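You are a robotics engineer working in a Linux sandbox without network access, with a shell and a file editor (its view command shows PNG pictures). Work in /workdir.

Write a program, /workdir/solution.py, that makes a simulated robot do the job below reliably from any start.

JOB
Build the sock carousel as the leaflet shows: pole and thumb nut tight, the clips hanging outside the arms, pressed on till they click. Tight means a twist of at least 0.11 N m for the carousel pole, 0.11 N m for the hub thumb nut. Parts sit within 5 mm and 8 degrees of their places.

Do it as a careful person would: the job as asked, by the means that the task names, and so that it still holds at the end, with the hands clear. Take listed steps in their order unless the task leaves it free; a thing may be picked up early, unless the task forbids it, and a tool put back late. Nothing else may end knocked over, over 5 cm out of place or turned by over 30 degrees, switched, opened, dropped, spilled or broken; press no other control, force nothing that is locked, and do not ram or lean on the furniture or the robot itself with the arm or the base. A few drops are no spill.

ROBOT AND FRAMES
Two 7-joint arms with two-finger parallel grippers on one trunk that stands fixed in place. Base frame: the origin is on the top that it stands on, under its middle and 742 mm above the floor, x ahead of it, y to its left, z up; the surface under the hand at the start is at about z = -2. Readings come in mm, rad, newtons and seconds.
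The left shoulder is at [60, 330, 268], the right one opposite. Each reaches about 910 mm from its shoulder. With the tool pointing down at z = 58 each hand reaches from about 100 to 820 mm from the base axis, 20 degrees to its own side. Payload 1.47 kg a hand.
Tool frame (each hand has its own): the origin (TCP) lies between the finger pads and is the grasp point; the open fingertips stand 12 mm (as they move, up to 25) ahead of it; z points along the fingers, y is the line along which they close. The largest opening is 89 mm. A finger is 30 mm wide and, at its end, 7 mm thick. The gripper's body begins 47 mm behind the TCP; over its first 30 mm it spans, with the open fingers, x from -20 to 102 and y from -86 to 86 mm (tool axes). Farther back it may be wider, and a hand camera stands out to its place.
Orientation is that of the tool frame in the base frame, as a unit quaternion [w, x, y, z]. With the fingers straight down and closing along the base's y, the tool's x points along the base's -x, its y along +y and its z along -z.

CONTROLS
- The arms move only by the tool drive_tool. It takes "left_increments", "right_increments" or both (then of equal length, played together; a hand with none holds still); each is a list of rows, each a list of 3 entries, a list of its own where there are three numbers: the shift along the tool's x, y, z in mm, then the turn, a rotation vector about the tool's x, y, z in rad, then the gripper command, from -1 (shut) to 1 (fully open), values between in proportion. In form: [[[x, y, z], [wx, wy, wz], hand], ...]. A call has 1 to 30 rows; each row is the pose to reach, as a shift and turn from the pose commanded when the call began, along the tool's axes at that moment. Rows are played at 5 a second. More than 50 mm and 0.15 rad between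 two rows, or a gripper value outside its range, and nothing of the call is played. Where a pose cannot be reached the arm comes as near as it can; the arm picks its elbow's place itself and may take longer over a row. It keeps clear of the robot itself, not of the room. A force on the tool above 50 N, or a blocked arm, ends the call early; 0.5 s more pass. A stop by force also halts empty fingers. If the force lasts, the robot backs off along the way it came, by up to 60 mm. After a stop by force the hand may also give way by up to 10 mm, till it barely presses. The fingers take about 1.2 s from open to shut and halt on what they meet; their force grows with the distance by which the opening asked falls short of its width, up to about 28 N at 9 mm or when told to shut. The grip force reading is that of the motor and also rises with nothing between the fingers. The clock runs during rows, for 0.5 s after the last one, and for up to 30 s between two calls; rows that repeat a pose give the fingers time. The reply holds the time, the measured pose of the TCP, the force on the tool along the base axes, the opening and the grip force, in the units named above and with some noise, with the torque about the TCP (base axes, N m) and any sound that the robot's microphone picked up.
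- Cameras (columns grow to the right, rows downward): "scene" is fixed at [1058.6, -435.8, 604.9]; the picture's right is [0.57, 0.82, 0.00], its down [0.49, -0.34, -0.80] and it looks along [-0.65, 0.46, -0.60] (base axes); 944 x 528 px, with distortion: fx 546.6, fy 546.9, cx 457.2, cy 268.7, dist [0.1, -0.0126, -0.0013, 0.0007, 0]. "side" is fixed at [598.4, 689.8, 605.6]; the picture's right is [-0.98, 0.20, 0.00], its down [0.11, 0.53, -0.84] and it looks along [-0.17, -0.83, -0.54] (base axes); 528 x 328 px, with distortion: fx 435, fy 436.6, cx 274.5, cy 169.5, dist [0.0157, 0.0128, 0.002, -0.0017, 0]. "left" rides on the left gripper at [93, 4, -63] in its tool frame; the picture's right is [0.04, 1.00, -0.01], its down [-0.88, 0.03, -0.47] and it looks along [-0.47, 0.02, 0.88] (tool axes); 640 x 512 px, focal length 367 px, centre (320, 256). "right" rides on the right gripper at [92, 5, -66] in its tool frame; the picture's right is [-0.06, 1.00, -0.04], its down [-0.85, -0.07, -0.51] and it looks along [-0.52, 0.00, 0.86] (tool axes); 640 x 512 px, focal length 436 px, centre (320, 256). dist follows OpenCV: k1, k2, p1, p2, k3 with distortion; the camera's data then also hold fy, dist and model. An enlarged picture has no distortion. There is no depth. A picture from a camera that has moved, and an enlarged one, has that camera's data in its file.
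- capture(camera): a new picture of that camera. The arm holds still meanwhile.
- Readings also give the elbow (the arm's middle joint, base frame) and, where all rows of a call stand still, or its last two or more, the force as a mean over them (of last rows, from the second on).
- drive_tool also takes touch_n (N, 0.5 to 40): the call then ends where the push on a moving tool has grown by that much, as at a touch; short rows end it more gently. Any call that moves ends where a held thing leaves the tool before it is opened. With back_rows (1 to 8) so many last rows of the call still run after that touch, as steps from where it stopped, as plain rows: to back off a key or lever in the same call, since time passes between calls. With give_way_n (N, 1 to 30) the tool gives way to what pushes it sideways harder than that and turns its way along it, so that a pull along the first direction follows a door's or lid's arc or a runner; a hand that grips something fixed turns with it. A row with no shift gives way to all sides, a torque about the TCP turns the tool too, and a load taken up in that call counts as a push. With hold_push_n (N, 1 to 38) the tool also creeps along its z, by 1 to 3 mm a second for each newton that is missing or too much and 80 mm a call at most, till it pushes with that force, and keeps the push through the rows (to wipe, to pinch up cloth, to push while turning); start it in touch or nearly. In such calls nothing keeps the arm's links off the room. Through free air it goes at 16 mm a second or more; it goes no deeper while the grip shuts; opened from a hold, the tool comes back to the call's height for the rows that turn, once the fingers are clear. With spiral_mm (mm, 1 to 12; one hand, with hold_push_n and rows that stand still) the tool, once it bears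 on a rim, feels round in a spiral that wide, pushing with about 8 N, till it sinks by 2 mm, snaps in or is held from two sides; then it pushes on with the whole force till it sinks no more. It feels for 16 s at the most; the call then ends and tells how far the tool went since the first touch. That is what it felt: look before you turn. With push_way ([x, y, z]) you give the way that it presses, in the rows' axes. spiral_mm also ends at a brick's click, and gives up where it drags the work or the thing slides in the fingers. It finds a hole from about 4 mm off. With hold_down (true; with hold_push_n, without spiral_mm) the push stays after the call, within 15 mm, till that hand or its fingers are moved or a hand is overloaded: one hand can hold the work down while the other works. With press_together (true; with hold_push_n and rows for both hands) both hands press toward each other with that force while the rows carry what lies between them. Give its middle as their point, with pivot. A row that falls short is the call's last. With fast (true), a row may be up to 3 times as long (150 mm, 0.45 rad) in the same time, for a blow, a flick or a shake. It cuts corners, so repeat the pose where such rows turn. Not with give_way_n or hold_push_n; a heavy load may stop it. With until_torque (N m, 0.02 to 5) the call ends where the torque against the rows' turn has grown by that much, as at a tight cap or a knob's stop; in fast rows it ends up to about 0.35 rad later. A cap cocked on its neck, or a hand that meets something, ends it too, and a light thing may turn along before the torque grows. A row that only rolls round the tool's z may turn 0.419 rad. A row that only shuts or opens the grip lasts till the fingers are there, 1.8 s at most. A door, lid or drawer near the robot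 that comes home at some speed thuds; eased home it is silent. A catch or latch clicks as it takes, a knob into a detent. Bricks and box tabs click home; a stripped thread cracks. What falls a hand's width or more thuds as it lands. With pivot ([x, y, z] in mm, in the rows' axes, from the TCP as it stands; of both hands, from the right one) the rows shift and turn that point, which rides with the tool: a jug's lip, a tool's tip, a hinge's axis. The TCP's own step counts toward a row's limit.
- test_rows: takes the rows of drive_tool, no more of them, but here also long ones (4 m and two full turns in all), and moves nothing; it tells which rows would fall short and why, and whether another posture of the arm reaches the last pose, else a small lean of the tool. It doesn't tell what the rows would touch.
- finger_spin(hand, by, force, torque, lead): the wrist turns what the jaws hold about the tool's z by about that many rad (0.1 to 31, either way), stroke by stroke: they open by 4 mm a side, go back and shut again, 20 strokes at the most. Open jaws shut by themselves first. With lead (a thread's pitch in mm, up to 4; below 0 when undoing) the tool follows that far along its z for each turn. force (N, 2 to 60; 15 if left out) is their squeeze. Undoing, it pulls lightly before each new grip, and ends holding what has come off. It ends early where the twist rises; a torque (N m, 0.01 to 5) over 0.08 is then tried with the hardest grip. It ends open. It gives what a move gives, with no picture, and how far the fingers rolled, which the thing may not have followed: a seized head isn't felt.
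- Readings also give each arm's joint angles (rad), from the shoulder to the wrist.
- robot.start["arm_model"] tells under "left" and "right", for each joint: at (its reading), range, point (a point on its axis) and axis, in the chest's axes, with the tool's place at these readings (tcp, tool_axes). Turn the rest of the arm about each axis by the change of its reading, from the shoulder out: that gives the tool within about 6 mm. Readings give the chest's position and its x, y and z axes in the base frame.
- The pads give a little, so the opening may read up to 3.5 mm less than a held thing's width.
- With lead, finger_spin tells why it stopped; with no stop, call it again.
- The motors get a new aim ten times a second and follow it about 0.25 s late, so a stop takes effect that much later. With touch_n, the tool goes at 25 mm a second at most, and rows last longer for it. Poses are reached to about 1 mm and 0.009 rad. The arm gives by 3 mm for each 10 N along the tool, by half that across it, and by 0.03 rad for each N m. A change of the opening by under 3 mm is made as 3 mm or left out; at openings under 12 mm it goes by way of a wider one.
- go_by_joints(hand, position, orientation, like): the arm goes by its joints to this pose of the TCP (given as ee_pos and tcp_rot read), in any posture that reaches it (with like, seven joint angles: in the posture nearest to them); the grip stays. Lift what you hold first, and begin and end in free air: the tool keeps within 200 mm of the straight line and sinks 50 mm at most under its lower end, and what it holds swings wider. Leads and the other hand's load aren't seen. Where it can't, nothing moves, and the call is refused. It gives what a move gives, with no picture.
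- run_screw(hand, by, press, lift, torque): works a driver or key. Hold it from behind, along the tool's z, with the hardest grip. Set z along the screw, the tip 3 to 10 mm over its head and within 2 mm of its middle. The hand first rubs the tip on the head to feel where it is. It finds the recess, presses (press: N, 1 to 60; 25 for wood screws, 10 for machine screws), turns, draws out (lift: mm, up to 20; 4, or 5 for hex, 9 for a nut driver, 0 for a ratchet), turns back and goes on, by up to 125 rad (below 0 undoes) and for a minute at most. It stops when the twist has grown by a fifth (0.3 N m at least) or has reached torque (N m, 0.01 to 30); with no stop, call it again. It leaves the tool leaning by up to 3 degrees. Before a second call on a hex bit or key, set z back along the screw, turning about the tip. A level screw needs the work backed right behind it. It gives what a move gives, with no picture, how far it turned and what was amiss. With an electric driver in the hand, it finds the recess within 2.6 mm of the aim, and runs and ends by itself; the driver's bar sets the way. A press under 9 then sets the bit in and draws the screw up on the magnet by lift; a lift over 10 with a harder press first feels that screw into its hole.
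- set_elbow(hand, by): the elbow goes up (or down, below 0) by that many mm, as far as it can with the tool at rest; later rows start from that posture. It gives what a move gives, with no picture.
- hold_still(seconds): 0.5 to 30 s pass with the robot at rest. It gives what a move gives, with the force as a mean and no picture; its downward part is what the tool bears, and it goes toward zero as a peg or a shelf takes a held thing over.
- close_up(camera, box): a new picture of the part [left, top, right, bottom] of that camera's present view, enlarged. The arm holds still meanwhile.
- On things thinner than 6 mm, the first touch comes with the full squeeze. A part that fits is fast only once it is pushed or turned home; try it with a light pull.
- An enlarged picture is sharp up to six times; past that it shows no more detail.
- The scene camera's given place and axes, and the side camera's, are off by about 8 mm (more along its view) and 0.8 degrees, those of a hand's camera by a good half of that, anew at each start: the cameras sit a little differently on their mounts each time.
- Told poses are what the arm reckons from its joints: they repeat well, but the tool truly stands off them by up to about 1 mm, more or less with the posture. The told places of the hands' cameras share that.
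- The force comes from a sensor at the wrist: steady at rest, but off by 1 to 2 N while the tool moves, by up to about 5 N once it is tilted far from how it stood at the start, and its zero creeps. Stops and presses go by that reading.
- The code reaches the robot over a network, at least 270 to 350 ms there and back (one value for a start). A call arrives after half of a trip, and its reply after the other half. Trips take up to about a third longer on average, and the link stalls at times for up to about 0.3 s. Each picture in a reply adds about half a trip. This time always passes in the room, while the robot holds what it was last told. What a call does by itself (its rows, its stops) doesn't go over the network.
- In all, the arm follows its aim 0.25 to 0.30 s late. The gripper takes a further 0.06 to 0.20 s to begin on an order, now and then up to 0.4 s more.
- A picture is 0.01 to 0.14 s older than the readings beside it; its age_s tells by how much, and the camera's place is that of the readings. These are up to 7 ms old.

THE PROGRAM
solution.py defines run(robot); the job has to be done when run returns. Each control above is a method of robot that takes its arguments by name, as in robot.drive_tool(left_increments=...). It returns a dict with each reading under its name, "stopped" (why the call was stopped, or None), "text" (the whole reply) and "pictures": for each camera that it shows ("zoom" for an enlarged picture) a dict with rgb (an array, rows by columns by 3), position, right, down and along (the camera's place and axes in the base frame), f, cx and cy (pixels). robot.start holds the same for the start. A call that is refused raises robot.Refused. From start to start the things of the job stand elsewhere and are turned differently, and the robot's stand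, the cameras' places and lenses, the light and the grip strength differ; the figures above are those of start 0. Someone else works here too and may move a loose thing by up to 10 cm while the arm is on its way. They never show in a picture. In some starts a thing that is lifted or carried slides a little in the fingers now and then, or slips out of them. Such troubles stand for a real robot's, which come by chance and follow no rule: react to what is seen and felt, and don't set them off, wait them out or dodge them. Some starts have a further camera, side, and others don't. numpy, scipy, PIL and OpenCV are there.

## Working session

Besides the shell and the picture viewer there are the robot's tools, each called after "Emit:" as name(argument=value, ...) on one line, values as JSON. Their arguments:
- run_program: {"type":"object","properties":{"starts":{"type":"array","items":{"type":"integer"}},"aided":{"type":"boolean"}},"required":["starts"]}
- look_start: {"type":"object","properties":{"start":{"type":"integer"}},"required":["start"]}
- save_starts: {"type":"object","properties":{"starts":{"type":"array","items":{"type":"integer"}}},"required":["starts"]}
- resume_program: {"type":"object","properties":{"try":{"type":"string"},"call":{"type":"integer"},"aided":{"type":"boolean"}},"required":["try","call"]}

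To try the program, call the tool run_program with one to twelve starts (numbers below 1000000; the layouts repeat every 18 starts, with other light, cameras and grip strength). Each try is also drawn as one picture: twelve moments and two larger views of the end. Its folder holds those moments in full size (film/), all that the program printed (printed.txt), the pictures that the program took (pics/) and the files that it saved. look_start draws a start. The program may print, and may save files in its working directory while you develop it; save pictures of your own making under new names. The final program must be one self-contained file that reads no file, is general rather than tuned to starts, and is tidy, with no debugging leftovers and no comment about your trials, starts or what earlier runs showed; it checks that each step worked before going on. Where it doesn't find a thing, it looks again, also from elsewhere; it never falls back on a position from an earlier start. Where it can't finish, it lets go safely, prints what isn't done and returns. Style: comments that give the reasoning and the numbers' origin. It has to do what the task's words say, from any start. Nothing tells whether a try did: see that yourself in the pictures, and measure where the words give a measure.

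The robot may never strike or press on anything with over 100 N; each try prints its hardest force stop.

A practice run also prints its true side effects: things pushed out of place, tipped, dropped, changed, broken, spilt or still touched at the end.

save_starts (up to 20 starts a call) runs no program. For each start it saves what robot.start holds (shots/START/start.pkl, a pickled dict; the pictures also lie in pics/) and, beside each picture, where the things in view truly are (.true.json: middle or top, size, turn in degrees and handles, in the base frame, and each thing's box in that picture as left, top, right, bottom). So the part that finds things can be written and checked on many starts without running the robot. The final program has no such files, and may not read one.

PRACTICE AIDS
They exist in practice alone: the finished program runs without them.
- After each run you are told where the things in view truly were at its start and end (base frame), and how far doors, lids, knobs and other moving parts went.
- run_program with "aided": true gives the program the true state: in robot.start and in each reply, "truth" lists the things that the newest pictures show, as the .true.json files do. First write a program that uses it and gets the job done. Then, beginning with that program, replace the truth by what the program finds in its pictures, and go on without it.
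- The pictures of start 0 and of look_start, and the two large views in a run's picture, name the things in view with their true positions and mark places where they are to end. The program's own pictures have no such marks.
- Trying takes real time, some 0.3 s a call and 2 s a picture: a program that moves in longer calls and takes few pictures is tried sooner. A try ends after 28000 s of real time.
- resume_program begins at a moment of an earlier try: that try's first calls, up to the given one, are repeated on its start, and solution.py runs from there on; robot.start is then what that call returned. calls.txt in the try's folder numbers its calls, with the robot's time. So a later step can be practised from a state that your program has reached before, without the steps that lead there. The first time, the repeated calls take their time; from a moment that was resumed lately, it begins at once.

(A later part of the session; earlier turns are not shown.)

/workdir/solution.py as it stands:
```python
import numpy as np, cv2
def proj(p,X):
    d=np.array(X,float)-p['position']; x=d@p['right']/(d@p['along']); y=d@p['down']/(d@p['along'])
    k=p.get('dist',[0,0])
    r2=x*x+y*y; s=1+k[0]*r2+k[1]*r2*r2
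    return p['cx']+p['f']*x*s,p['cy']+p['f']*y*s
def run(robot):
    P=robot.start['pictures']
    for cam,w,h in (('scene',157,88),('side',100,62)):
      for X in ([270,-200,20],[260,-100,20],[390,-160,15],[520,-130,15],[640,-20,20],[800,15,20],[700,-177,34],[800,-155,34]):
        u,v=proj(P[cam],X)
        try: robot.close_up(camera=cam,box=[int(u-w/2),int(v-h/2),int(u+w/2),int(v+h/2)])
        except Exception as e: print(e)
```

View /workdir/dev/m1.png

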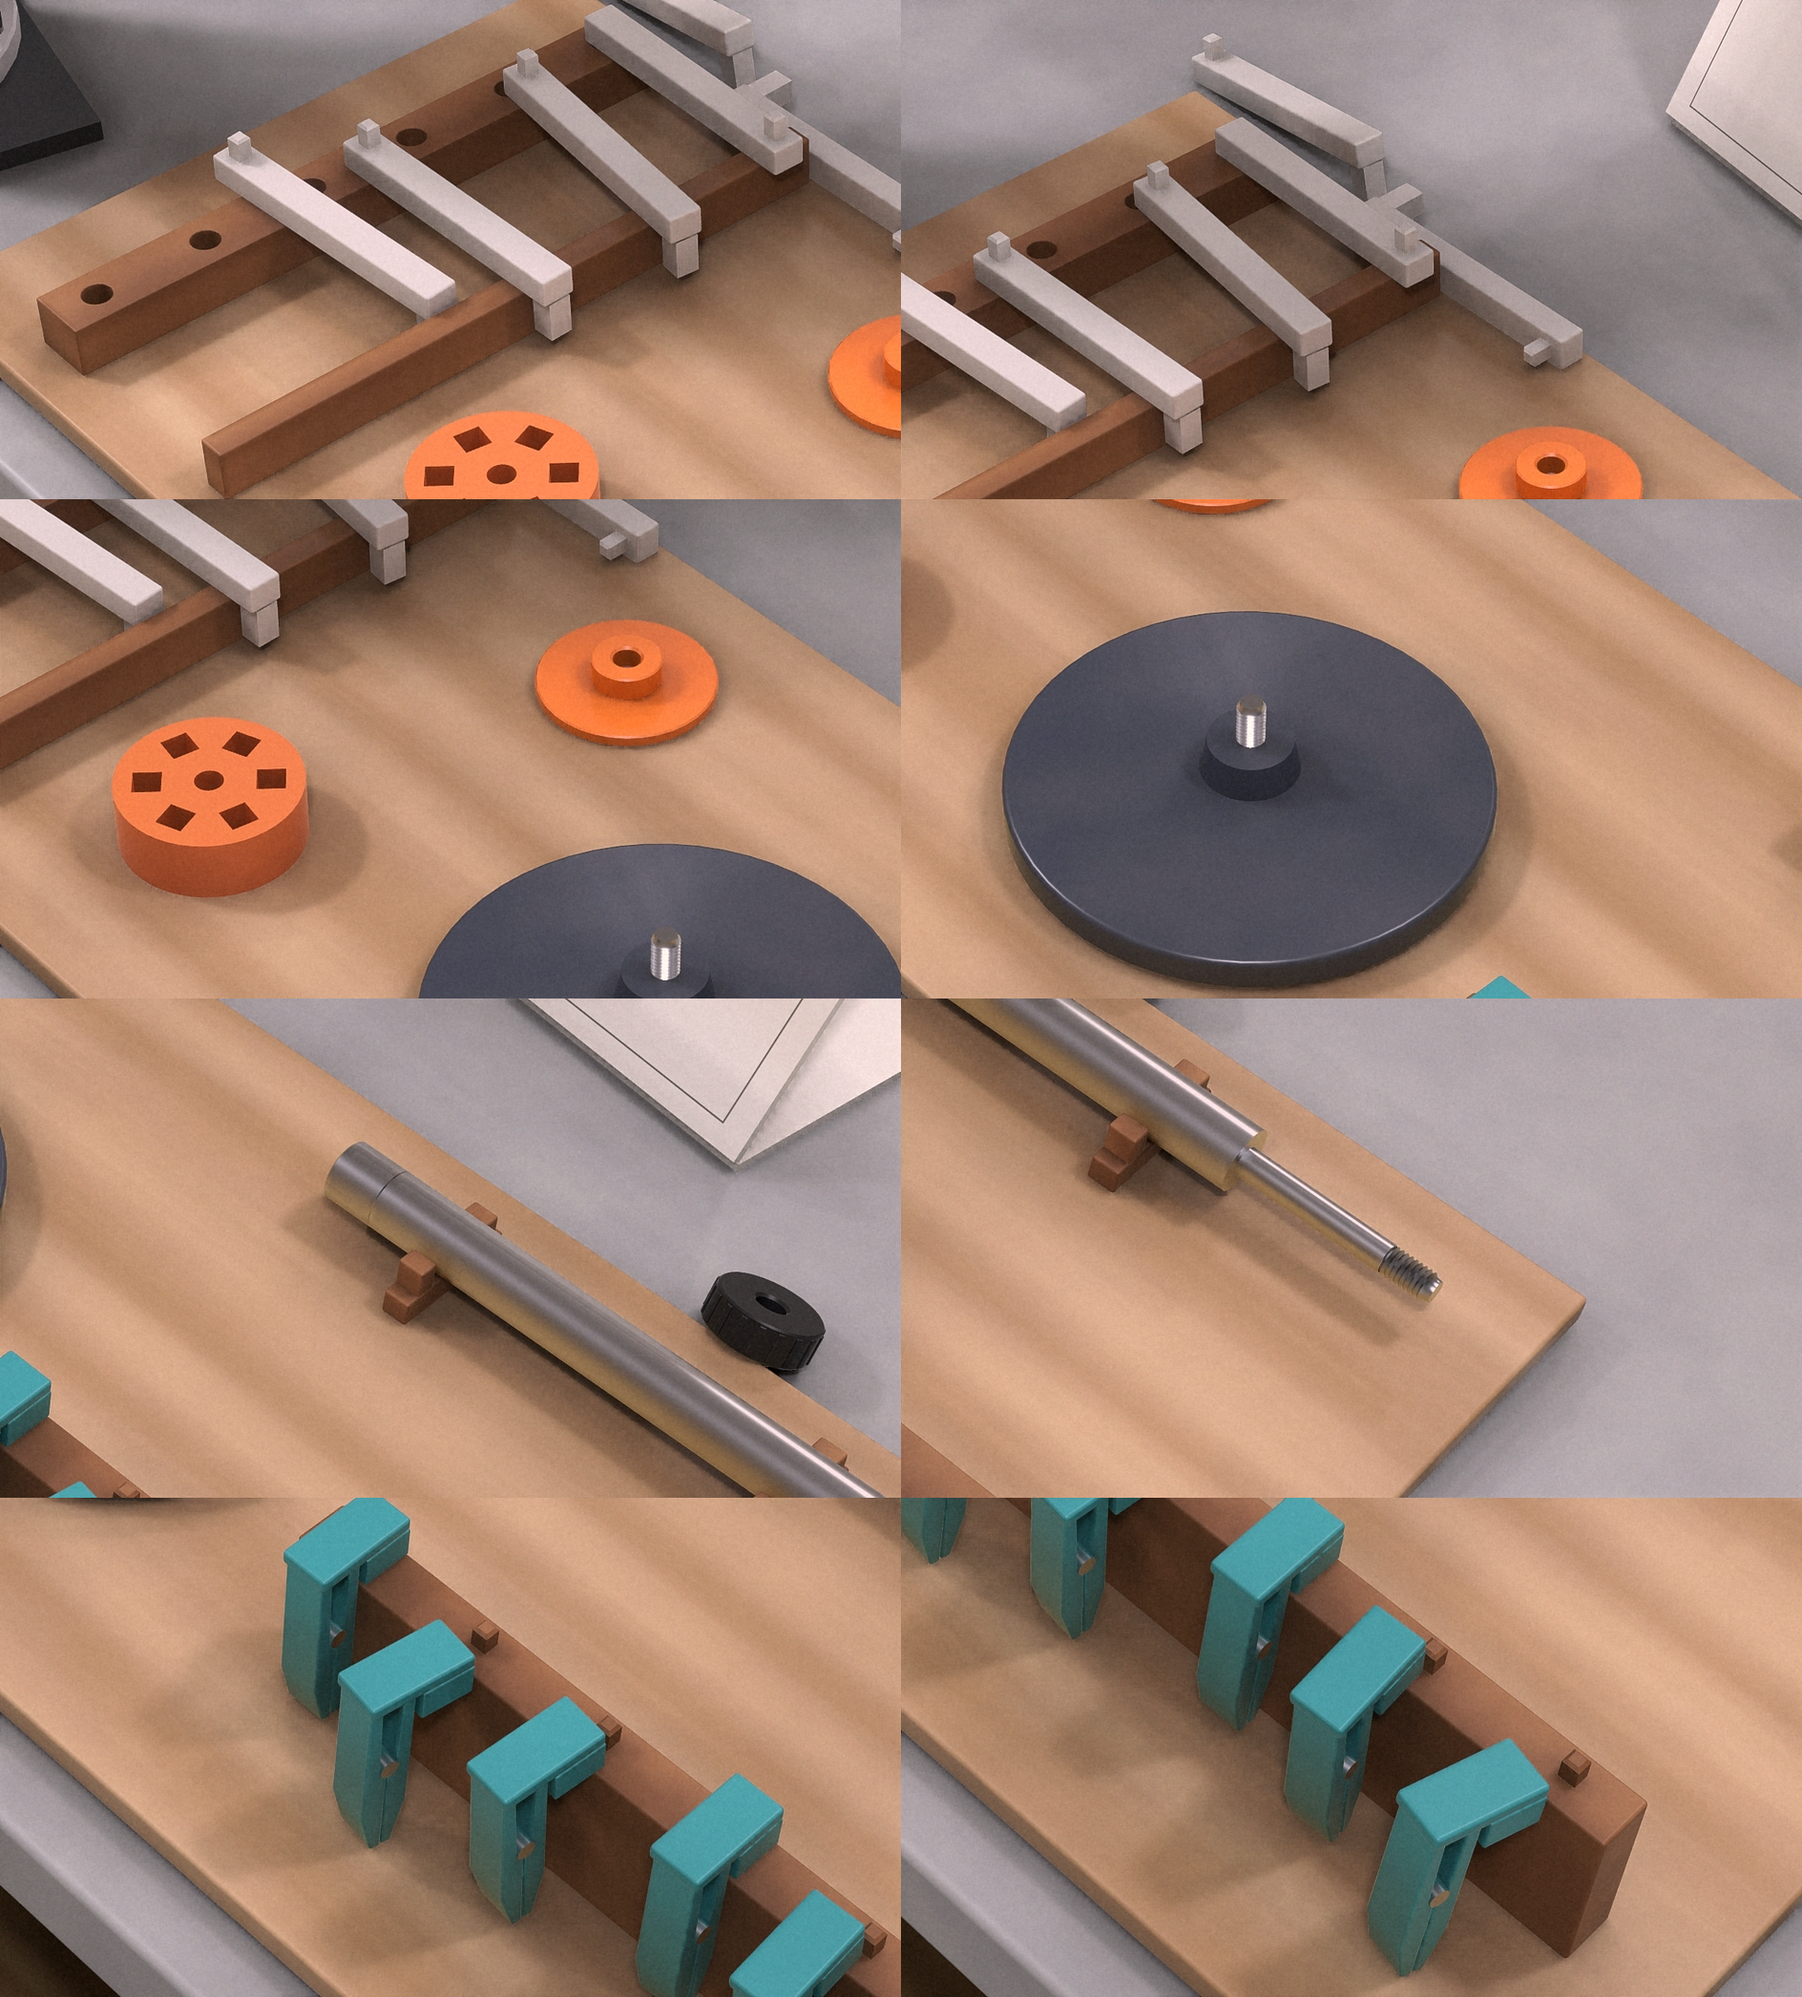

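View /workdir/dev/m2.png

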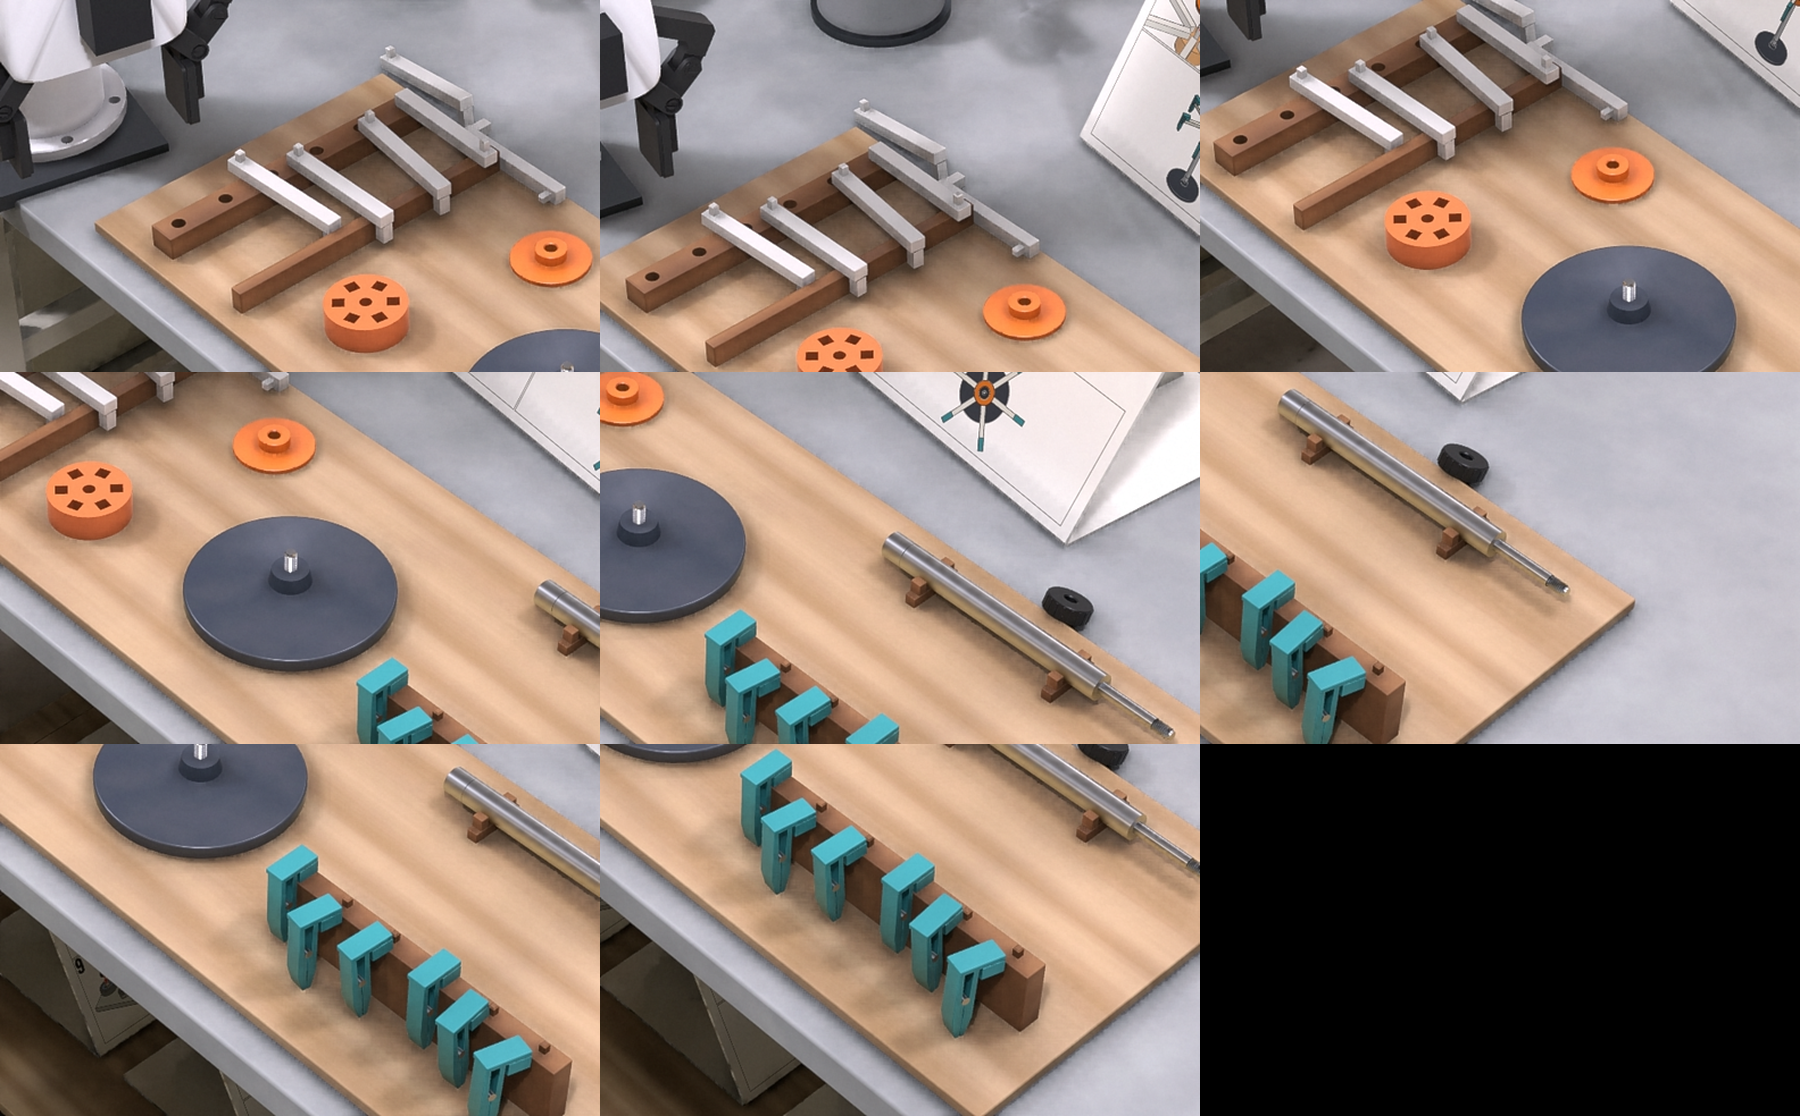

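```bash
cd /workdir && python3 -c "
import pickle,numpy as np
np.set_printoptions(precision=1,suppress=True,linewidth=200)
for s in range(18):
    d=pickle.load(open(f'shots/{s}/start.pkl','rb'))
    m=d['arm_model']; P=d['pictures']
    from scipy.spatial.transform import Rotation as R
    o=[]
    for h in ('left','right'):
        q=d[h+'_tcp_rot']; Rm=R.from_quat(q[1:]+q[:1]).as_matrix()
        o+= [Rm.T@(P[h]['position']-d[h+'_ee_pos']), (Rm.T@P[h]['along']*100).round()]
    print(s,m['left']['point'][0],m['right']['point'][0],d['chest position'],P['scene']['position'],P['scene']['f'],P['side']['position'] if 'side' in P else None,*o)
"
```

```text
0 [60.0, 330.0, 0.0] [60.0, -330.0, 0.0] [-0.1, -0.1, 268.1] [1058.6 -435.8  604.9] 546.6 [598.4 689.8 605.6] [ 93.4   3.7 -63. ] [-47.   3.  88.] [ 93.8   5.5 -65.9] [-52.   0.  86.]
1 [60.0, 330.0, 0.0] [60.0, -330.0, 0.0] [-0.1, -0.2, 268.1] [1029.2 -866.  1081.2] 698.8 [1004.1  -99.3  787.3] [ 87.6  -5.4 -61.6] [-53.   2.  85.] [ 86.8   2.7 -60.7] [-48.  -4.  87.]
2 [60.0, 330.0, 0.0] [60.0, -330.0, 0.0] [-0.2, -0.0, 267.9] [1116.4 -709.9  753.1] 598.9 [ 1601.5 -1009.8  1240.2] [ 91.9  -0.4 -66. ] [-52.  -4.  85.] [ 90.2  -0.5 -65.3] [-47.   4.  88.]
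3 [60.0, 330.0, 0.0] [60.0, -330.0, 0.0] [-0.0, -0.0, 267.9] [1195.8 -581.2 1134.1] 705.8 [1017.7  -85.5  816.5] [ 91.4   5.3 -64. ] [-57.   3.  82.] [ 93.8   3.9 -64.1] [-54.   5.  84.]
4 [60.0, 330.0, 0.0] [60.0, -330.0, 0.0] [0.1, -0.2, 268.0] [1357.4 -696.2  858. ] 705.8 [ 2016.7 -1015.4  1380.8] [ 86.4  -1.8 -65.4] [-49.  -3.  87.] [ 93.3   0.5 -65.8] [-54.  -2.  84.]
5 [60.0, 330.0, 0.0] [60.0, -330.0, 0.0] [-0.0, -0.0, 268.2] [1291.7 -989.   777.1] 712.9 [-160.8 -706.7  603.7] [ 88.6  -0.5 -59.8] [-46.   5.  89.] [ 87.1  -1.5 -63.3] [-57.   2.  82.]
6 [60.0, 330.0, 0.0] [60.0, -330.0, 0.0] [-0.1, 0.1, 267.9] [ 948.3 -660.7  802. ] 586.3 [959.5 -52.5 802.1] [ 90.5  -2.7 -60.1] [-45.   3.  89.] [ 91.2   6.  -64.1] [-48.   5.  88.]
7 [60.0, 330.0, 0.0] [60.0, -330.0, 0.0] [-0.1, 0.0, 267.8] [ 708.9 -903.5  771.5] 572.3 [984.7 157.1 783.4] [ 86.2  -0.9 -64.4] [-45.  -3.  89.] [ 91.2  -5.5 -60.6] [-51.  -6.  86.]
8 [60.0, 330.0, 0.0] [60.0, -330.0, 0.0] [0.2, -0.1, 268.0] [1175.7 -717.   697.9] 555.2 [ 1718.6 -1011.4  1123.5] [ 89.   -3.6 -64. ] [-47.   3.  88.] [ 93.4   5.7 -66.6] [-51.  -2.  86.]
9 [60.0, 330.0, 0.0] [60.0, -330.0, 0.0] [-0.1, 0.0, 268.0] [1240.9 -392.8  680.9] 577.2 [1698.8 -958.6 1105.7] [ 87.    0.5 -59.3] [-52.   0.  86.] [ 92.6  -0.4 -63.1] [-48.  -1.  88.]
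10 [60.0, 330.0, 0.0] [60.0, -330.0, 0.0] [0.1, -0.0, 268.1] [1069.1   37.8  710.2] 587.9 [  504.6 -1156.4   711.3] [ 90.8   3.5 -63.4] [-48.  -6.  88.] [ 91.8  -1.  -66.4] [-48.   1.  88.]
11 [60.0, 330.0, 0.0] [60.0, -330.0, 0.0] [-0.1, 0.1, 268.1] [1114.7 -681.8  663.7] 603.6 [ 1346.2 -1367.6  1087.5] [ 87.   -3.5 -63. ] [-51.   2.  86.] [ 92.3  -6.3 -63.3] [-49.   3.  87.]
12 [60.0, 330.0, 0.0] [60.0, -330.0, 0.0] [-0.0, 0.1, 268.1] [ 1246.7 -1073.1   758.1] 705.8 [-178.4 -681.6  588.6] [ 91.8   1.2 -59.6] [-57.  -6.  82.] [ 93.5  -3.9 -63.8] [-58.  -2.  81.]
13 [60.0, 330.0, 0.0] [60.0, -330.0, 0.0] [0.0, 0.1, 268.1] [1055.  -624.9  873.3] 484.4 [1025.8   52.7  873.7] [ 89.2  -2.1 -60.5] [-57.  -4.  82.] [ 93.   -4.  -61.3] [-51.  -1.  86.]
14 [60.0, 330.0, 0.0] [60.0, -330.0, 0.0] [0.0, -0.1, 268.0] [1055.9 -906.5  678.7] 667.5 [ 1553.8 -1396.1   969.6] [ 91.2  -3.7 -66.3] [-47.  -4.  88.] [ 85.3  -6.  -60.8] [-51.   6.  86.]
15 [60.0, 330.0, 0.0] [60.0, -330.0, 0.0] [-0.1, 0.0, 267.9] [1116.  -522.4  726.7] 643.9 [1632.1 -804.  1192.4] [ 92.4  -1.1 -63.3] [-52.   1.  85.] [ 97.8   3.2 -66.4] [-45.   1.  89.]
16 [60.0, 330.0, 0.0] [60.0, -330.0, 0.0] [-0.0, 0.0, 268.0] [1088.2 -494.3  789.9] 549.1 [1767.4 -755.1 1073.2] [ 94.2  -3.2 -63.3] [-44.  -5.  90.] [ 92.4   3.7 -60.6] [-51.   1.  86.]
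17 [60.0, 330.0, 0.0] [60.0, -330.0, 0.0] [-0.0, -0.0, 267.9] [1095.8 -745.4  661.8] 595.2 [ 1606.4 -1116.9  1066.6] [ 90.9  -3.3 -61.8] [-58.  -2.  81.] [ 93.8  -4.6 -66.3] [-48.   6.  87.]
```

```bash
mkdir -p /workdir/src /workdir/exp && cd /workdir && cat > src/a_geom.py <<'E'
import itertools

import cv2
import numpy as np
from scipy import ndimage
from scipy.optimize import least_squares
from scipy.spatial.transform import Rotation

# --------------------------------------------------------------------------
# Geometry. Poses are 4 x 4 matrices in the base frame; mm and rad throughout.
# --------------------------------------------------------------------------

EX, EY, EZ = np.eye(3)
DEG = np.pi / 180


def unit(v):
    v = np.asarray(v, float)
    return v / np.maximum(np.linalg.norm(v, axis=-1, keepdims=True), 1e-12)


def norm(v):
    return np.linalg.norm(v, axis=-1)


def rot(vec):
    return cv2.Rodrigues(np.asarray(vec, float))[0]


def rotvec(R):
    return Rotation.from_matrix(R).as_rotvec()


def pose(R=None, p=(0, 0, 0)):
    T = np.eye(4)
    if R is not None:
        T[:3, :3] = R
    T[:3, 3] = p
    return T


def shift(x=0.0, y=0.0, z=0.0):
    return pose(None, (x, y, z))


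def turn(axis, angle):
    return pose(rot(np.asarray(axis, float) * angle))


def inv(T):
    return pose(T[:3, :3].T, -T[:3, :3].T @ T[:3, 3])


def apply(T, points):
    return np.asarray(points, float) @ T[:3, :3].T + T[:3, 3]


def frame(p, z, x):
    """The pose at p with this z axis and its x axis as near to x as can be."""
    z = unit(z)
    y = np.cross(z, x)
    if norm(y) < 1e-6:
        y = np.cross(z, np.roll(x, 1) + 0.1)
    y = unit(y)
    return pose(np.column_stack([np.cross(y, z), y, z]), p)


def heading(angle, elevation=0.0):
    return np.array([np.cos(angle) * np.cos(elevation),
                     np.sin(angle) * np.cos(elevation), np.sin(elevation)])


def azimuth(v):
    return np.arctan2(v[1], v[0])


def wrap(angle, period=2 * np.pi):
    return (angle + period / 2) % period - period / 2


def apart(A, B):
    """Distance and angle between two poses."""
    return norm(A[:3, 3] - B[:3, 3]), norm(rotvec(A[:3, :3].T @ B[:3, :3]))


def between(A, B, t):
    w = rotvec(A[:3, :3].T @ B[:3, :3])
    return pose(A[:3, :3] @ rot(w * t), A[:3, 3] + t * (B[:3, 3] - A[:3, 3]))


def nudged(T, step):
    """T after a small shift (step[:3]) and turn (step[3:6]) in its own axes."""
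    return T @ pose(rot(step[3:6]), step[:3])


E
cat > exp/base0.py <<'E'
import pickle, time
class Chain:
    def __init__(self, model, chest):
        self.at=np.array(model['at']); self.lo,self.hi=np.array(model['range']).T
        self.point=apply(chest,model['point']); self.axis=unit(np.array(model['axis'])@chest[:3,:3].T)
        R=np.array(model['tool_axes']).T
        self.tool=chest@frame(model['tcp'],R[:,2],R[:,0])
    def fk(self,q):
        T=np.eye(4); P=[];A=[]
        for i in range(7):
            P.append(apply(T,self.point[i])); A.append(T[:3,:3]@self.axis[i])
            R=rot(self.axis[i]*(q[i]-self.at[i])); T=T@pose(R,self.point[i]-R@self.point[i])
        return T@self.tool,np.array(P),np.array(A)
class Hand:
    def __init__(self,robot,name):
        self.robot=robot; self.name=name; self.grip=1.0; self.take(robot.start)
    def take(self,r):
        n=self.name
        if n+'_ee_pos' in r:
            q=r[n+'_tcp_rot']; self.T=pose(Rotation.from_quat([*q[1:],q[0]]).as_matrix(),r[n+'_ee_pos'])
            self.q=np.array(r[n+'_joint angles']); self.gap=r[n+'_finger_gap']; self.F=np.array(r[n+'_contact_force'])
        self.r=r
        return r
    def rows(self,poses,grip=None,step=45,ang=.14):
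        if grip is not None: self.grip=grip
        out=[];A=self.T
        for B in poses:
            d,a=apart(A,B); n=max(1,int(np.ceil(max(d/step,a/ang))))
            out+=[between(A,B,(k+1)/n) for k in range(n)]; A=B
        return out
    def move(self,*poses,grip=None,step=45,ang=.14,**kw):
        P=self.rows(poses,grip,step,ang)
        for i in range(0,len(P),30):
            rows=[]
            for B in P[i:i+30]:
                D=inv(self.T)@B; rows.append([D[:3,3].tolist(),rotvec(D[:3,:3]).tolist(),self.grip])
            r=self.take(self.robot.drive_tool(**{self.name+'_increments':rows},**kw))
            if r['stopped']: print('STOP',r['stopped']); break
        return r
    def jaws(self,gap,n=1):
        self.grip=float(np.clip(gap/44.5-1,-1,1))
        return self.take(self.robot.drive_tool(**{self.name+'_increments':[[[0,0,0],[0,0,0],self.grip]]*n}))
    def go(self,T,like=None):
        q=Rotation.from_matrix(T[:3,:3]).as_quat()
        kw={} if like is None else {'like':list(map(float,like))}
        try: return self.take(self.robot.go_by_joints(hand=self.name,position=T[:3,3].tolist(),orientation=[q[3],*q[:3]],**kw))
        except self.robot.Refused as e: print('REFUSED',e)
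    def mount(self):
        p=self.robot.start['pictures'][self.name]; n=self.name; r=self.robot.start
        q=r[n+'_tcp_rot']; T=pose(Rotation.from_quat([*q[1:],q[0]]).as_matrix(),r[n+'_ee_pos'])
        return inv(T)@frame(p['position'],p['along'],p['right'])
def down(p,yaw=0,lean=0):
    return shift(*p)@turn(EZ,yaw)@turn(EY,-lean)@frame([0,0,0],-EZ,-EX)
def truth(r,name): return [t for t in r['truth'] if t['name']==name]
np.set_printoptions(precision=2,suppress=True,linewidth=160)
E
cat > exp/e1.py <<'E'
def run(robot):
    R=Hand(robot,'right'); L=Hand(robot,'left')
    M=R.mount(); f=robot.start['pictures']['right']['f']
    t0=time.time()
    r=L.move(shift(0,150,200)@L.T); print(r['text']); print(r.keys(), time.time()-t0)
    log=[]
    def look(X,az,el,d,z,tag,roll=0):
        C=frame(np.array(X)+heading(az,el)*d,-heading(az,el),heading(az-np.pi/2))@turn(EZ,roll)@turn(EX,-0.15)
        T=C@inv(M)
        t0=time.time()
        r=R.move(T); t1=time.time()
        print(tag,apart(T,R.T),R.q,r['t'])
        x=apply(inv(R.T@M),X); u,v=320+f*x[0]/x[2],256+f*x[1]/x[2]
        w,h=320/z,256/z
        u=np.clip(u,w,640-w); v=np.clip(v,h,512-h)
        r=robot.close_up(camera='right',box=[int(u-w),int(v-h),int(u+w),int(v+h)]) if z>1 else robot.capture(camera='right')
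        print('  times',t1-t0,time.time()-t1)
        p=list(r['pictures'].values())[0]; log.append((tag,R.T,R.q,p))
        return r
    hub=truth(robot.start,'arm hub')[0]['centre']
    r=look(hub,np.pi,70*DEG,330,1,'over'); print(r['text'],r.keys())
    for az,el,d in ((180,60,200),(180,85,200),(120,60,200),(60,60,200),(120,80,300),(240,60,200),(300,60,200),(240,45,250),(180,45,250)):
        r=look(hub,az*DEG,el*DEG,d,3.0*d/200,'hub')
    print(r['text'],r.keys())
    pickle.dump(log,open('log.pkl','wb'))
    rows=[[[0,0,0],[0,0,3.0],1],[[-600,0,0],[0,0,3.0],1]]
    print(robot.test_rows(right_increments=rows))
    t0=time.time()
    r=R.go(down([300,-300,200])); print(r['text'],time.time()-t0)
    for x in (200,170,150,130):
        D=inv(R.T)@down([x,-300,25])
        print(x,robot.test_rows(right_increments=[[D[:3,3].tolist(),rotvec(D[:3,:3]).tolist(),-0.4]])['text'])
E
cat > mk.sh <<'E'
#!/bin/sh
cat "$@" > /workdir/solution.py && python3 -m py_compile /workdir/solution.py
E
chmod +x mk.sh; ./mk.sh src/a_geom.py exp/base0.py exp/e1.py
```

```text
(no output)
```

Emit:
run_program(starts=[15], aided=true)

```text
start 15: the program ran to its end; ended at 36 s after 27 calls; force stops 0; side effects: none; picture: runs/005_start15/film.png
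truly, at the start (base frame, mm): arm hub middle [389.0, -232.0, 14.0], turned 123.0 degrees; hub cover middle [391.0, -95.0, 10.0], turned -10.0 degrees; carousel arm middle [263.0, -231.0, 23.0], turned -161.0 degrees; carousel arm middle [292.0, -67.0, 10.0], turned 14.0 degrees; carousel arm middle [172.0, -73.0, 3.0], turned -171.0 degrees; carousel arm middle [276.0, -195.0, 24.0], turned -165.0 degrees; carousel arm middle [267.0, -141.0, 24.0], turned -173.0 degrees; carousel arm middle [252.0, -100.0, 24.0], turned 12.0 degrees; carousel pole middle [720.0, -4.0, 21.0], turned 103.0 degrees; hub thumb nut middle [699.0, 44.0, 3.0], turned -54.0 degrees; sock clip middle [661.0, -177.0, 34.0], turned -77.0 degrees; sock clip middle [699.0, -186.0, 33.0], turned -86.0 degrees; sock clip middle [734.0, -171.0, 33.0], turned -84.0 degrees; sock clip middle [772.0, -152.0, 34.0], turned -77.0 degrees; sock clip middle [805.0, -153.0, 33.0], turned -75.0 degrees; sock clip middle [840.0, -155.0, 32.0], turned -91.0 degrees
truly, at the end (base frame, mm): arm hub middle [389.0, -232.0, 14.0], turned 123.0 degrees; hub cover middle [391.0, -95.0, 10.0], turned -10.0 degrees; carousel arm middle [263.0, -231.0, 23.0], turned -161.0 degrees; carousel arm middle [292.0, -67.0, 10.0], turned 14.0 degrees; carousel arm middle [172.0, -73.0, 3.0], turned -171.0 degrees; carousel arm middle [276.0, -195.0, 24.0], turned -165.0 degrees; carousel arm middle [267.0, -141.0, 24.0], turned -173.0 degrees; carousel arm middle [252.0, -100.0, 24.0], turned 12.0 degrees; carousel pole middle [720.0, -4.0, 21.0], turned 103.0 degrees; hub thumb nut middle [699.0, 44.0, 3.0], turned -54.0 degrees; sock clip middle [661.0, -177.0, 34.0], turned -77.0 degrees; sock clip middle [699.0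, -186.0, 33.0], turned -86.0 degrees; sock clip middle [734.0, -171.0, 33.0], turned -84.0 degrees; sock clip middle [772.0, -152.0, 34.0], turned -77.0 degrees; sock clip middle [805.0, -153.0, 33.0], turned -75.0 degrees; sock clip middle [840.0, -155.0, 32.0], turned -91.0 degrees
18.0, 18.0, 221.0], 'yaw': 103.0, 'tilt': 90, 'foot_top_z': [11.0, 31.0]}, {'name': 'hub thumb nut', 'centre': [699.0, 44.0, 3.0], 'size': [30.0, 30.0, 15.0], 'yaw': -54.0, 'tilt': 25, 'foot_top_z': [-12.0, 18.0]}, {'name': 'sock clip', 'centre': [661.0, -177.0, 34.0], 'size': [30.0, 14.0, 57.0], 'yaw': -77.0, 'tilt': 1, 'foot_top_z': [6.0, 63.0]}, {'name': 'sock clip', 'centre': [699.0, -186.0, 33.0], 'size': [30.0, 14.0, 57.0], 'yaw': -86.0, 'tilt': 0, 'foot_top_z': [4.0, 61.0]}, {'name': 'sock clip', 'centre': [734.0, -171.0, 33.0], 'size': [30.0, 14.0, 57.0], 'yaw': -84.0, 'tilt': 6, 'foot_top_z': [4.0, 63.0]}, {'name': 'sock clip', 'centre': [772.0, -152.0, 34.0], 'size': [30.0, 14.0, 57.0], 'yaw': -77.0, 'tilt': 1, 'foot_top_z': [6.0, 63.0]}, {'name': 'sock clip', 'centre': [805.0, -153.0, 33.0], 'size': [30.0, 14.0, 57.0], 'yaw': -75.0, 'tilt': 7, 'foot_top_z': [4.0, 63.0]}, {'name': 'sock clip', 'centre': [840.0, -155.0, 32.0], 'size': [30.0, 14.0, 57.0], 'yaw': -91.0, 'tilt': 2, 'foot_top_z': [3.0, 61.0]}], 'pictures': {}}
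t: 34.4
left_ee_pos: [458.1, 214.2, 446.5]
left_tcp_rot: [0.0, -0.001, 1.0, 0.0]
left_contact_force: [0.2, 0.2, -0.5]
left_torque: [-0.02, 0.03, 0.0]
left_finger_gap: 88.8
left_grasp_force: 0.0
left_joint angles: [0.291, -0.14, -0.007, 1.56, -0.002, 1.721, -2.855]
left_elbow: [71.0, 327.1, 565.0]
right_ee_pos: [300.1, -300.1, 199.3]
right_tcp_rot: [0.001, 0.001, 1.0, 0.0]
right_contact_force: [0.1, 0.2, 0.1]
right_torque: [-0.03, 0.01, 0.0]
right_finger_gap: 88.8
right_grasp_force: 0.0
right_joint angles: [-0.85, -1.18, 0.759, 2.731, 0.693, 1.489, 2.573]
right_elbow: [-82.1, -114.1, 415.3]
chest position: [-0.1, 0.0, 267.9]
chest axes: [[1.0, 0.0, 0.0], [0.0, 1.0, 0.0], [0.0, 0.0, 1.0]] 1.6346921920776367
200 right hand would fall short: row 1 (row 1: the arm would meet the robot's body; short by 80.0 mm and 0.0 rad; no clear posture reaches the last pose from here; it does with the tool turned by [-0.367, 0.367, 0.0] rad about the base axes)
170 right hand would fall short: row 1 (row 1: the arm would meet the robot's body; short by 109.0 mm and 0.0 rad; no clear posture reaches the last pose from here)
150 right hand would fall short: row 1 (row 1: the arm would meet the robot's body; short by 125.0 mm and 0.0 rad; no clear posture reaches the last pose from here)
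130 right hand would fall short: row 1 (row 1: the arm would meet the robot's body; short by 146.0 mm and 0.0 rad; no clear posture reaches the last pose from here)
```

```bash
cd /workdir; cat runs/005_start15/printed.txt; ls runs/005_start15 runs/005_start15/pics | tr '\n' ' '
```

```text
t: 1.9
left_ee_pos: [458.0, 214.8, 446.7]
left_tcp_rot: [0.001, -0.001, 1.0, -0.001]
left_contact_force: [-0.1, 0.0, -0.3]
left_torque: [0.0, -0.01, 0.01]
left_finger_gap: 88.8
left_grasp_force: 0.1
left_joint angles: [0.291, -0.141, -0.009, 1.562, 0.0, 1.719, -2.859]
left_elbow: [70.1, 327.0, 565.8]
right_ee_pos: [474.3, -424.4, 299.3]
right_tcp_rot: [0.001, -0.001, 1.0, -0.001]
right_contact_force: [-0.1, 0.1, 0.3]
right_torque: [-0.01, -0.03, 0.0]
right_finger_gap: 88.8
right_grasp_force: 0.1
right_joint angles: [-1.08, -0.264, 0.763, 2.03, 0.187, 1.309, 2.756]
right_elbow: [72.9, -277.8, 561.1]
left joints allow a turn about the tool's z of: [0.175, -5.934]
chest position: [-0.1, 0.0, 267.9]
chest axes: [[1.0, 0.0001, 0.0], [-0.0001, 1.0, 0.0], [0.0, 0.0, 1.0]]
dict_keys(['stopped', 'text', 't', 'left_ee_pos', 'left_tcp_rot', 'left_contact_force', 'left_torque', 'left_finger_gap', 'left_grasp_force', 'left_joint angles', 'left_elbow', 'right_ee_pos', 'right_tcp_rot', 'right_contact_force', 'right_torque', 'right_finger_gap', 'right_grasp_force', 'right_joint angles', 'right_elbow', "left joints allow a turn about the tool's z of", 'chest position', 'chest axes', 'truth', 'pictures']) 1.6383543014526367
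over (np.float64(1.2465208554374765), np.float64(0.00224081815945815)) [-0.7  -0.8   0.79  2.4   0.51  1.36  2.9 ] 4.6
  times 2.2393131256103516 0.7474496364593506
taken dict_keys(['stopped', 'text', 'taken', 'truth', 'pictures'])
hub (np.float64(1.223305420804693), np.float64(0.0036798537670491524)) [-0.69 -0.74  1.07  2.7   0.78  0.8   2.84] 7.6
  times 2.100536823272705 1.1030588150024414
hub (np.float64(0.6738097940535501), np.float64(0.005456324732869804)) [-1.57 -0.58  1.68  2.17  0.59  1.24  2.85] 9.9
  times 1.4893600940704346 0.7033107280731201
hub (np.float64(19.65511301974295), np.float64(0.35784702843413996)) [-1.54 -2.02  1.06  2.38  1.44  2.17  3.06] 12.7
  times 2.2169458866119385 1.0954675674438477
hub (np.float64(27.812993295365022), np.float64(1.3827157830824732)) [-1.55 -2.02  1.06  2.38  1.43  2.17  3.06] 14.3
  times 1.0548131465911865 0.7873687744140625
hub (np.float64(0.5959415335111187), np.float64(0.006080763760058413)) [-2.05 -1.91  0.72  2.17  1.31  2.6   3.06] 16.3
  times 1.3058185577392578 0.7211534976959229
hub (np.float64(0.5455516041405609), np.float64(0.008292837879934343)) [-1.44 -1.96  1.07  2.61  1.58  2.17  1.29] 20.9
  times 3.509847402572632 1.1224677562713623
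hub (np.float64(0.6910952196964474), np.float64(0.008969911560159563)) [-1.46 -1.6   1.15  2.47  1.35  2.04  0.21] 23.9
  times 2.1073508262634277 0.7220926284790039
hub (np.float64(0.822030226848064), np.float64(0.0017656843067630572)) [-1.51 -1.64  0.94  2.79  1.43  2.07  0.99] 26.9
  times 1.9913618564605713 1.0533690452575684
hub (np.float64(5.008951298299067), np.float64(0.09537140679159362)) [-0.02 -1.14  0.65  3.07  0.62  0.73  3.03] 31.6
  times 3.3795669078826904 0.7267825603485107
3.74 times; it has an f, cx and cy of its own dict_keys(['stopped', 'text', '3.74 times; it has an f, cx and cy of its own', 'truth', 'pictures'])
{'stopped': None, 'text': "right hand would fall short: row 1, 2 (row 1: the arm would meet the robot's body; short by 0.0 mm and 3.002 rad; no clear posture reaches the last pose from here)", 'right hand would fall short': "row 1, 2 (row 1: the arm would meet the robot's body; short by 0.0 mm and 3.002 rad; no clear posture reaches the last pose from here)", 'truth': [{'name': 'arm hub', 'centre': [389.0, -232.0, 14.0], 'size': [56.0, 56.0, 20.0], 'yaw': 123.0, 'tilt': 0, 'foot_top_z': [4.0, 24.0]}, {'name': 'hub cover', 'centre': [391.0, -95.0, 10.0], 'size': [56.0, 56.0, 12.0], 'yaw': -10.0, 'tilt': 0, 'foot_top_z': [4.0, 16.0]}, {'name': 'carousel arm', 'centre': [263.0, -231.0, 23.0], 'size': [98.0, 12.0, 33.0], 'yaw': -161.0, 'tilt': 3, 'foot_top_z': [4.0, 41.0]}, {'name': 'carousel arm', 'centre': [292.0, -67.0, 10.0], 'size': [98.0, 12.0, 33.0], 'yaw': 14.0, 'tilt': 90, 'foot_top_z': [4.0, 16.0]}, {'name': 'carousel arm', 'centre': [172.0, -73.0, 3.0], 'size': [98.0, 12.0, 33.0], 'yaw': -171.0, 'tilt': 9, 'foot_top_z': [-21.0, 27.0]}, {'name': 'carousel arm', 'centre': [276.0, -195.0, 24.0], 'size': [98.0, 12.0, 33.0], 'yaw': -165.0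, 'tilt': 0, 'foot_top_z': [7.0, 40.0]}, {'name': 'carousel arm', 'centre': [267.0, -141.0, 24.0], 'size': [98.0, 12.0, 33.0], 'yaw': -173.0, 'tilt': 0, 'foot_top_z': [7.0, 40.0]}, {'name': 'carousel arm', 'centre': [252.0, -100.0, 24.0], 'size': [98.0, 12.0, 33.0], 'yaw': 12.0, 'tilt': 0, 'foot_top_z': [7.0, 40.0]}, {'name': 'carousel pole', 'centre': [720.0, -4.0, 21.0], 'size': [18.0, 18.0, 221.0], 'yaw': 103.0, 'tilt': 90, 'foot_top_z': [11.0, 31.0]}, {'name': 'hub thumb nut', 'centre': [699.0, 44.0, 3.0], 'size': [30.0, 30.0, 15.0], 'yaw': -54.0, 'tilt': 25, 'foot_top_z': [-12.0, 18.0]}, {'name': 'sock clip', 'centre': [661.0, -177.0, 34.0], 'size': [30.0, 14.0, 57.0], 'yaw': -77.0, 'tilt': 1, 'foot_top_z': [6.0, 63.0]}, {'name': 'sock clip', 'centre': [699.0, -186.0, 33.0], 'size': [30.0, 14.0, 57.0], 'yaw': -86.0, 'tilt': 0, 'foot_top_z': [4.0, 61.0]}, {'name': 'sock clip', 'centre': [734.0, -171.0, 33.0], 'size': [30.0, 14.0, 57.0], 'yaw': -84.0, 'tilt': 6, 'foot_top_z': [4.0, 63.0]}, {'name': 'sock clip', 'centre': [772.0, -152.0, 34.0], 'size': [30.0, 14.0, 57.0], 'yaw': -77.0, 'tilt': 1, 'foot_top_z': [6.0, 63.0]}, {'name': 'sock clip', 'centre': [805.0, -153.0, 33.0], 'size': [30.0, 14.0, 57.0], 'yaw': -75.0, 'tilt': 7, 'foot_top_z': [4.0, 63.0]}, {'name': 'sock clip', 'centre': [840.0, -155.0, 32.0], 'size': [30.0, 14.0, 57.0], 'yaw': -91.0, 'tilt': 2, 'foot_top_z': [3.0, 61.0]}], 'pictures': {}}
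t: 34.4
left_ee_pos: [458.1, 214.2, 446.5]
left_tcp_rot: [0.0, -0.001, 1.0, 0.0]
left_contact_force: [0.2, 0.2, -0.5]
left_torque: [-0.02, 0.03, 0.0]
left_finger_gap: 88.8
left_grasp_force: 0.0
left_joint angles: [0.291, -0.14, -0.007, 1.56, -0.002, 1.721, -2.855]
left_elbow: [71.0, 327.1, 565.0]
right_ee_pos: [300.1, -300.1, 199.3]
right_tcp_rot: [0.001, 0.001, 1.0, 0.0]
right_contact_force: [0.1, 0.2, 0.1]
right_torque: [-0.03, 0.01, 0.0]
right_finger_gap: 88.8
right_grasp_force: 0.0
right_joint angles: [-0.85, -1.18, 0.759, 2.731, 0.693, 1.489, 2.573]
right_elbow: [-82.1, -114.1, 415.3]
chest position: [-0.1, 0.0, 267.9]
chest axes: [[1.0, 0.0, 0.0], [0.0, 1.0, 0.0], [0.0, 0.0, 1.0]] 1.6346921920776367
200 right hand would fall short: row 1 (row 1: the arm would meet the robot's body; short by 80.0 mm and 0.0 rad; no clear posture reaches the last pose from here; it does with the tool turned by [-0.367, 0.367, 0.0] rad about the base axes)
170 right hand would fall short: row 1 (row 1: the arm would meet the robot's body; short by 109.0 mm and 0.0 rad; no clear posture reaches the last pose from here)
150 right hand would fall short: row 1 (row 1: the arm would meet the robot's body; short by 125.0 mm and 0.0 rad; no clear posture reaches the last pose from here)
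130 right hand would fall short: row 1 (row 1: the arm would meet the robot's body; short by 146.0 mm and 0.0 rad; no clear posture reaches the last pose from here)
runs/005_start15: calls.txt film film.png log.pkl pics printed.txt solution.py  runs/005_start15/pics: 000_left.json 000_left.png 000_right.json 000_right.png 000_scene.json 000_scene.png 000_side.json 000_side.png 003_right.json 003_right.png 006_zoom.json 006_zoom.png 008_zoom.json 008_zoom.png 011_zoom.json 011_zoom.png 013_zoom.json 013_zoom.png 015_zoom.json 015_zoom.png 018_zoom.json 018_zoom.png 020_zoom.json 020_zoom.png 023_zoom.json 023_zoom.png 025_zoom.json 025_zoom.png 
```

```bash
cd /workdir && cat > exp/e2.py <<'E'
def run(robot):
    print('wall',time.time())
    R=Hand(robot,'right'); L=Hand(robot,'left')
    M=L.mount(); f=robot.start['pictures']['left']['f']
    log=[]
    def cap(cam,tag,box=None):
        r=robot.capture(camera=cam) if box is None else robot.close_up(camera=cam,box=box)
        p=list(r['pictures'].values())[0]; log.append((tag,R.T,R.q,R.gap,L.q,p))
    L.move(shift(0,0,200)@L.T)
    R.go(down([450,-330,420]))
    C=frame([450,50,470],-EY,-EX)
    L.go(C@inv(M)); print(L.q)
    R.take(L.r)
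    cap('left','all')
    for g in (89,56,29,12):
        R.jaws(g); print(R.gap)
        cap('left','side',[200,160,440,352])
    R.move(down([450,-330,420],np.pi/2)); print(R.q)
    for g in (12,29,56,89):
        R.jaws(g); print(R.gap)
        cap('left','front',[200,160,440,352])
    C=frame([300,300,400],-EY,-EX)
    L.go(C@inv(M)); print(L.q); R.take(L.r)
    cap('left','all')
    C=frame([750,100,450],[-1,-1,-.1],[-1,1,0])
    L.go(C@inv(M)); print(L.q); R.take(L.r)
    cap('left','all')
    C=frame([300,50,850],[0,-1,-1],-EX)
    L.go(C@inv(M)); print(L.q); R.take(L.r)
    cap('left','all')
    cap('side','all')
    pickle.dump((robot.start['arm_model'],robot.start['chest position'],R.mount(),log),open('log.pkl','wb'))
    print('wall',time.time())
E
./mk.sh src/a_geom.py exp/base0.py exp/e2.py
```

```text
(no output)
```

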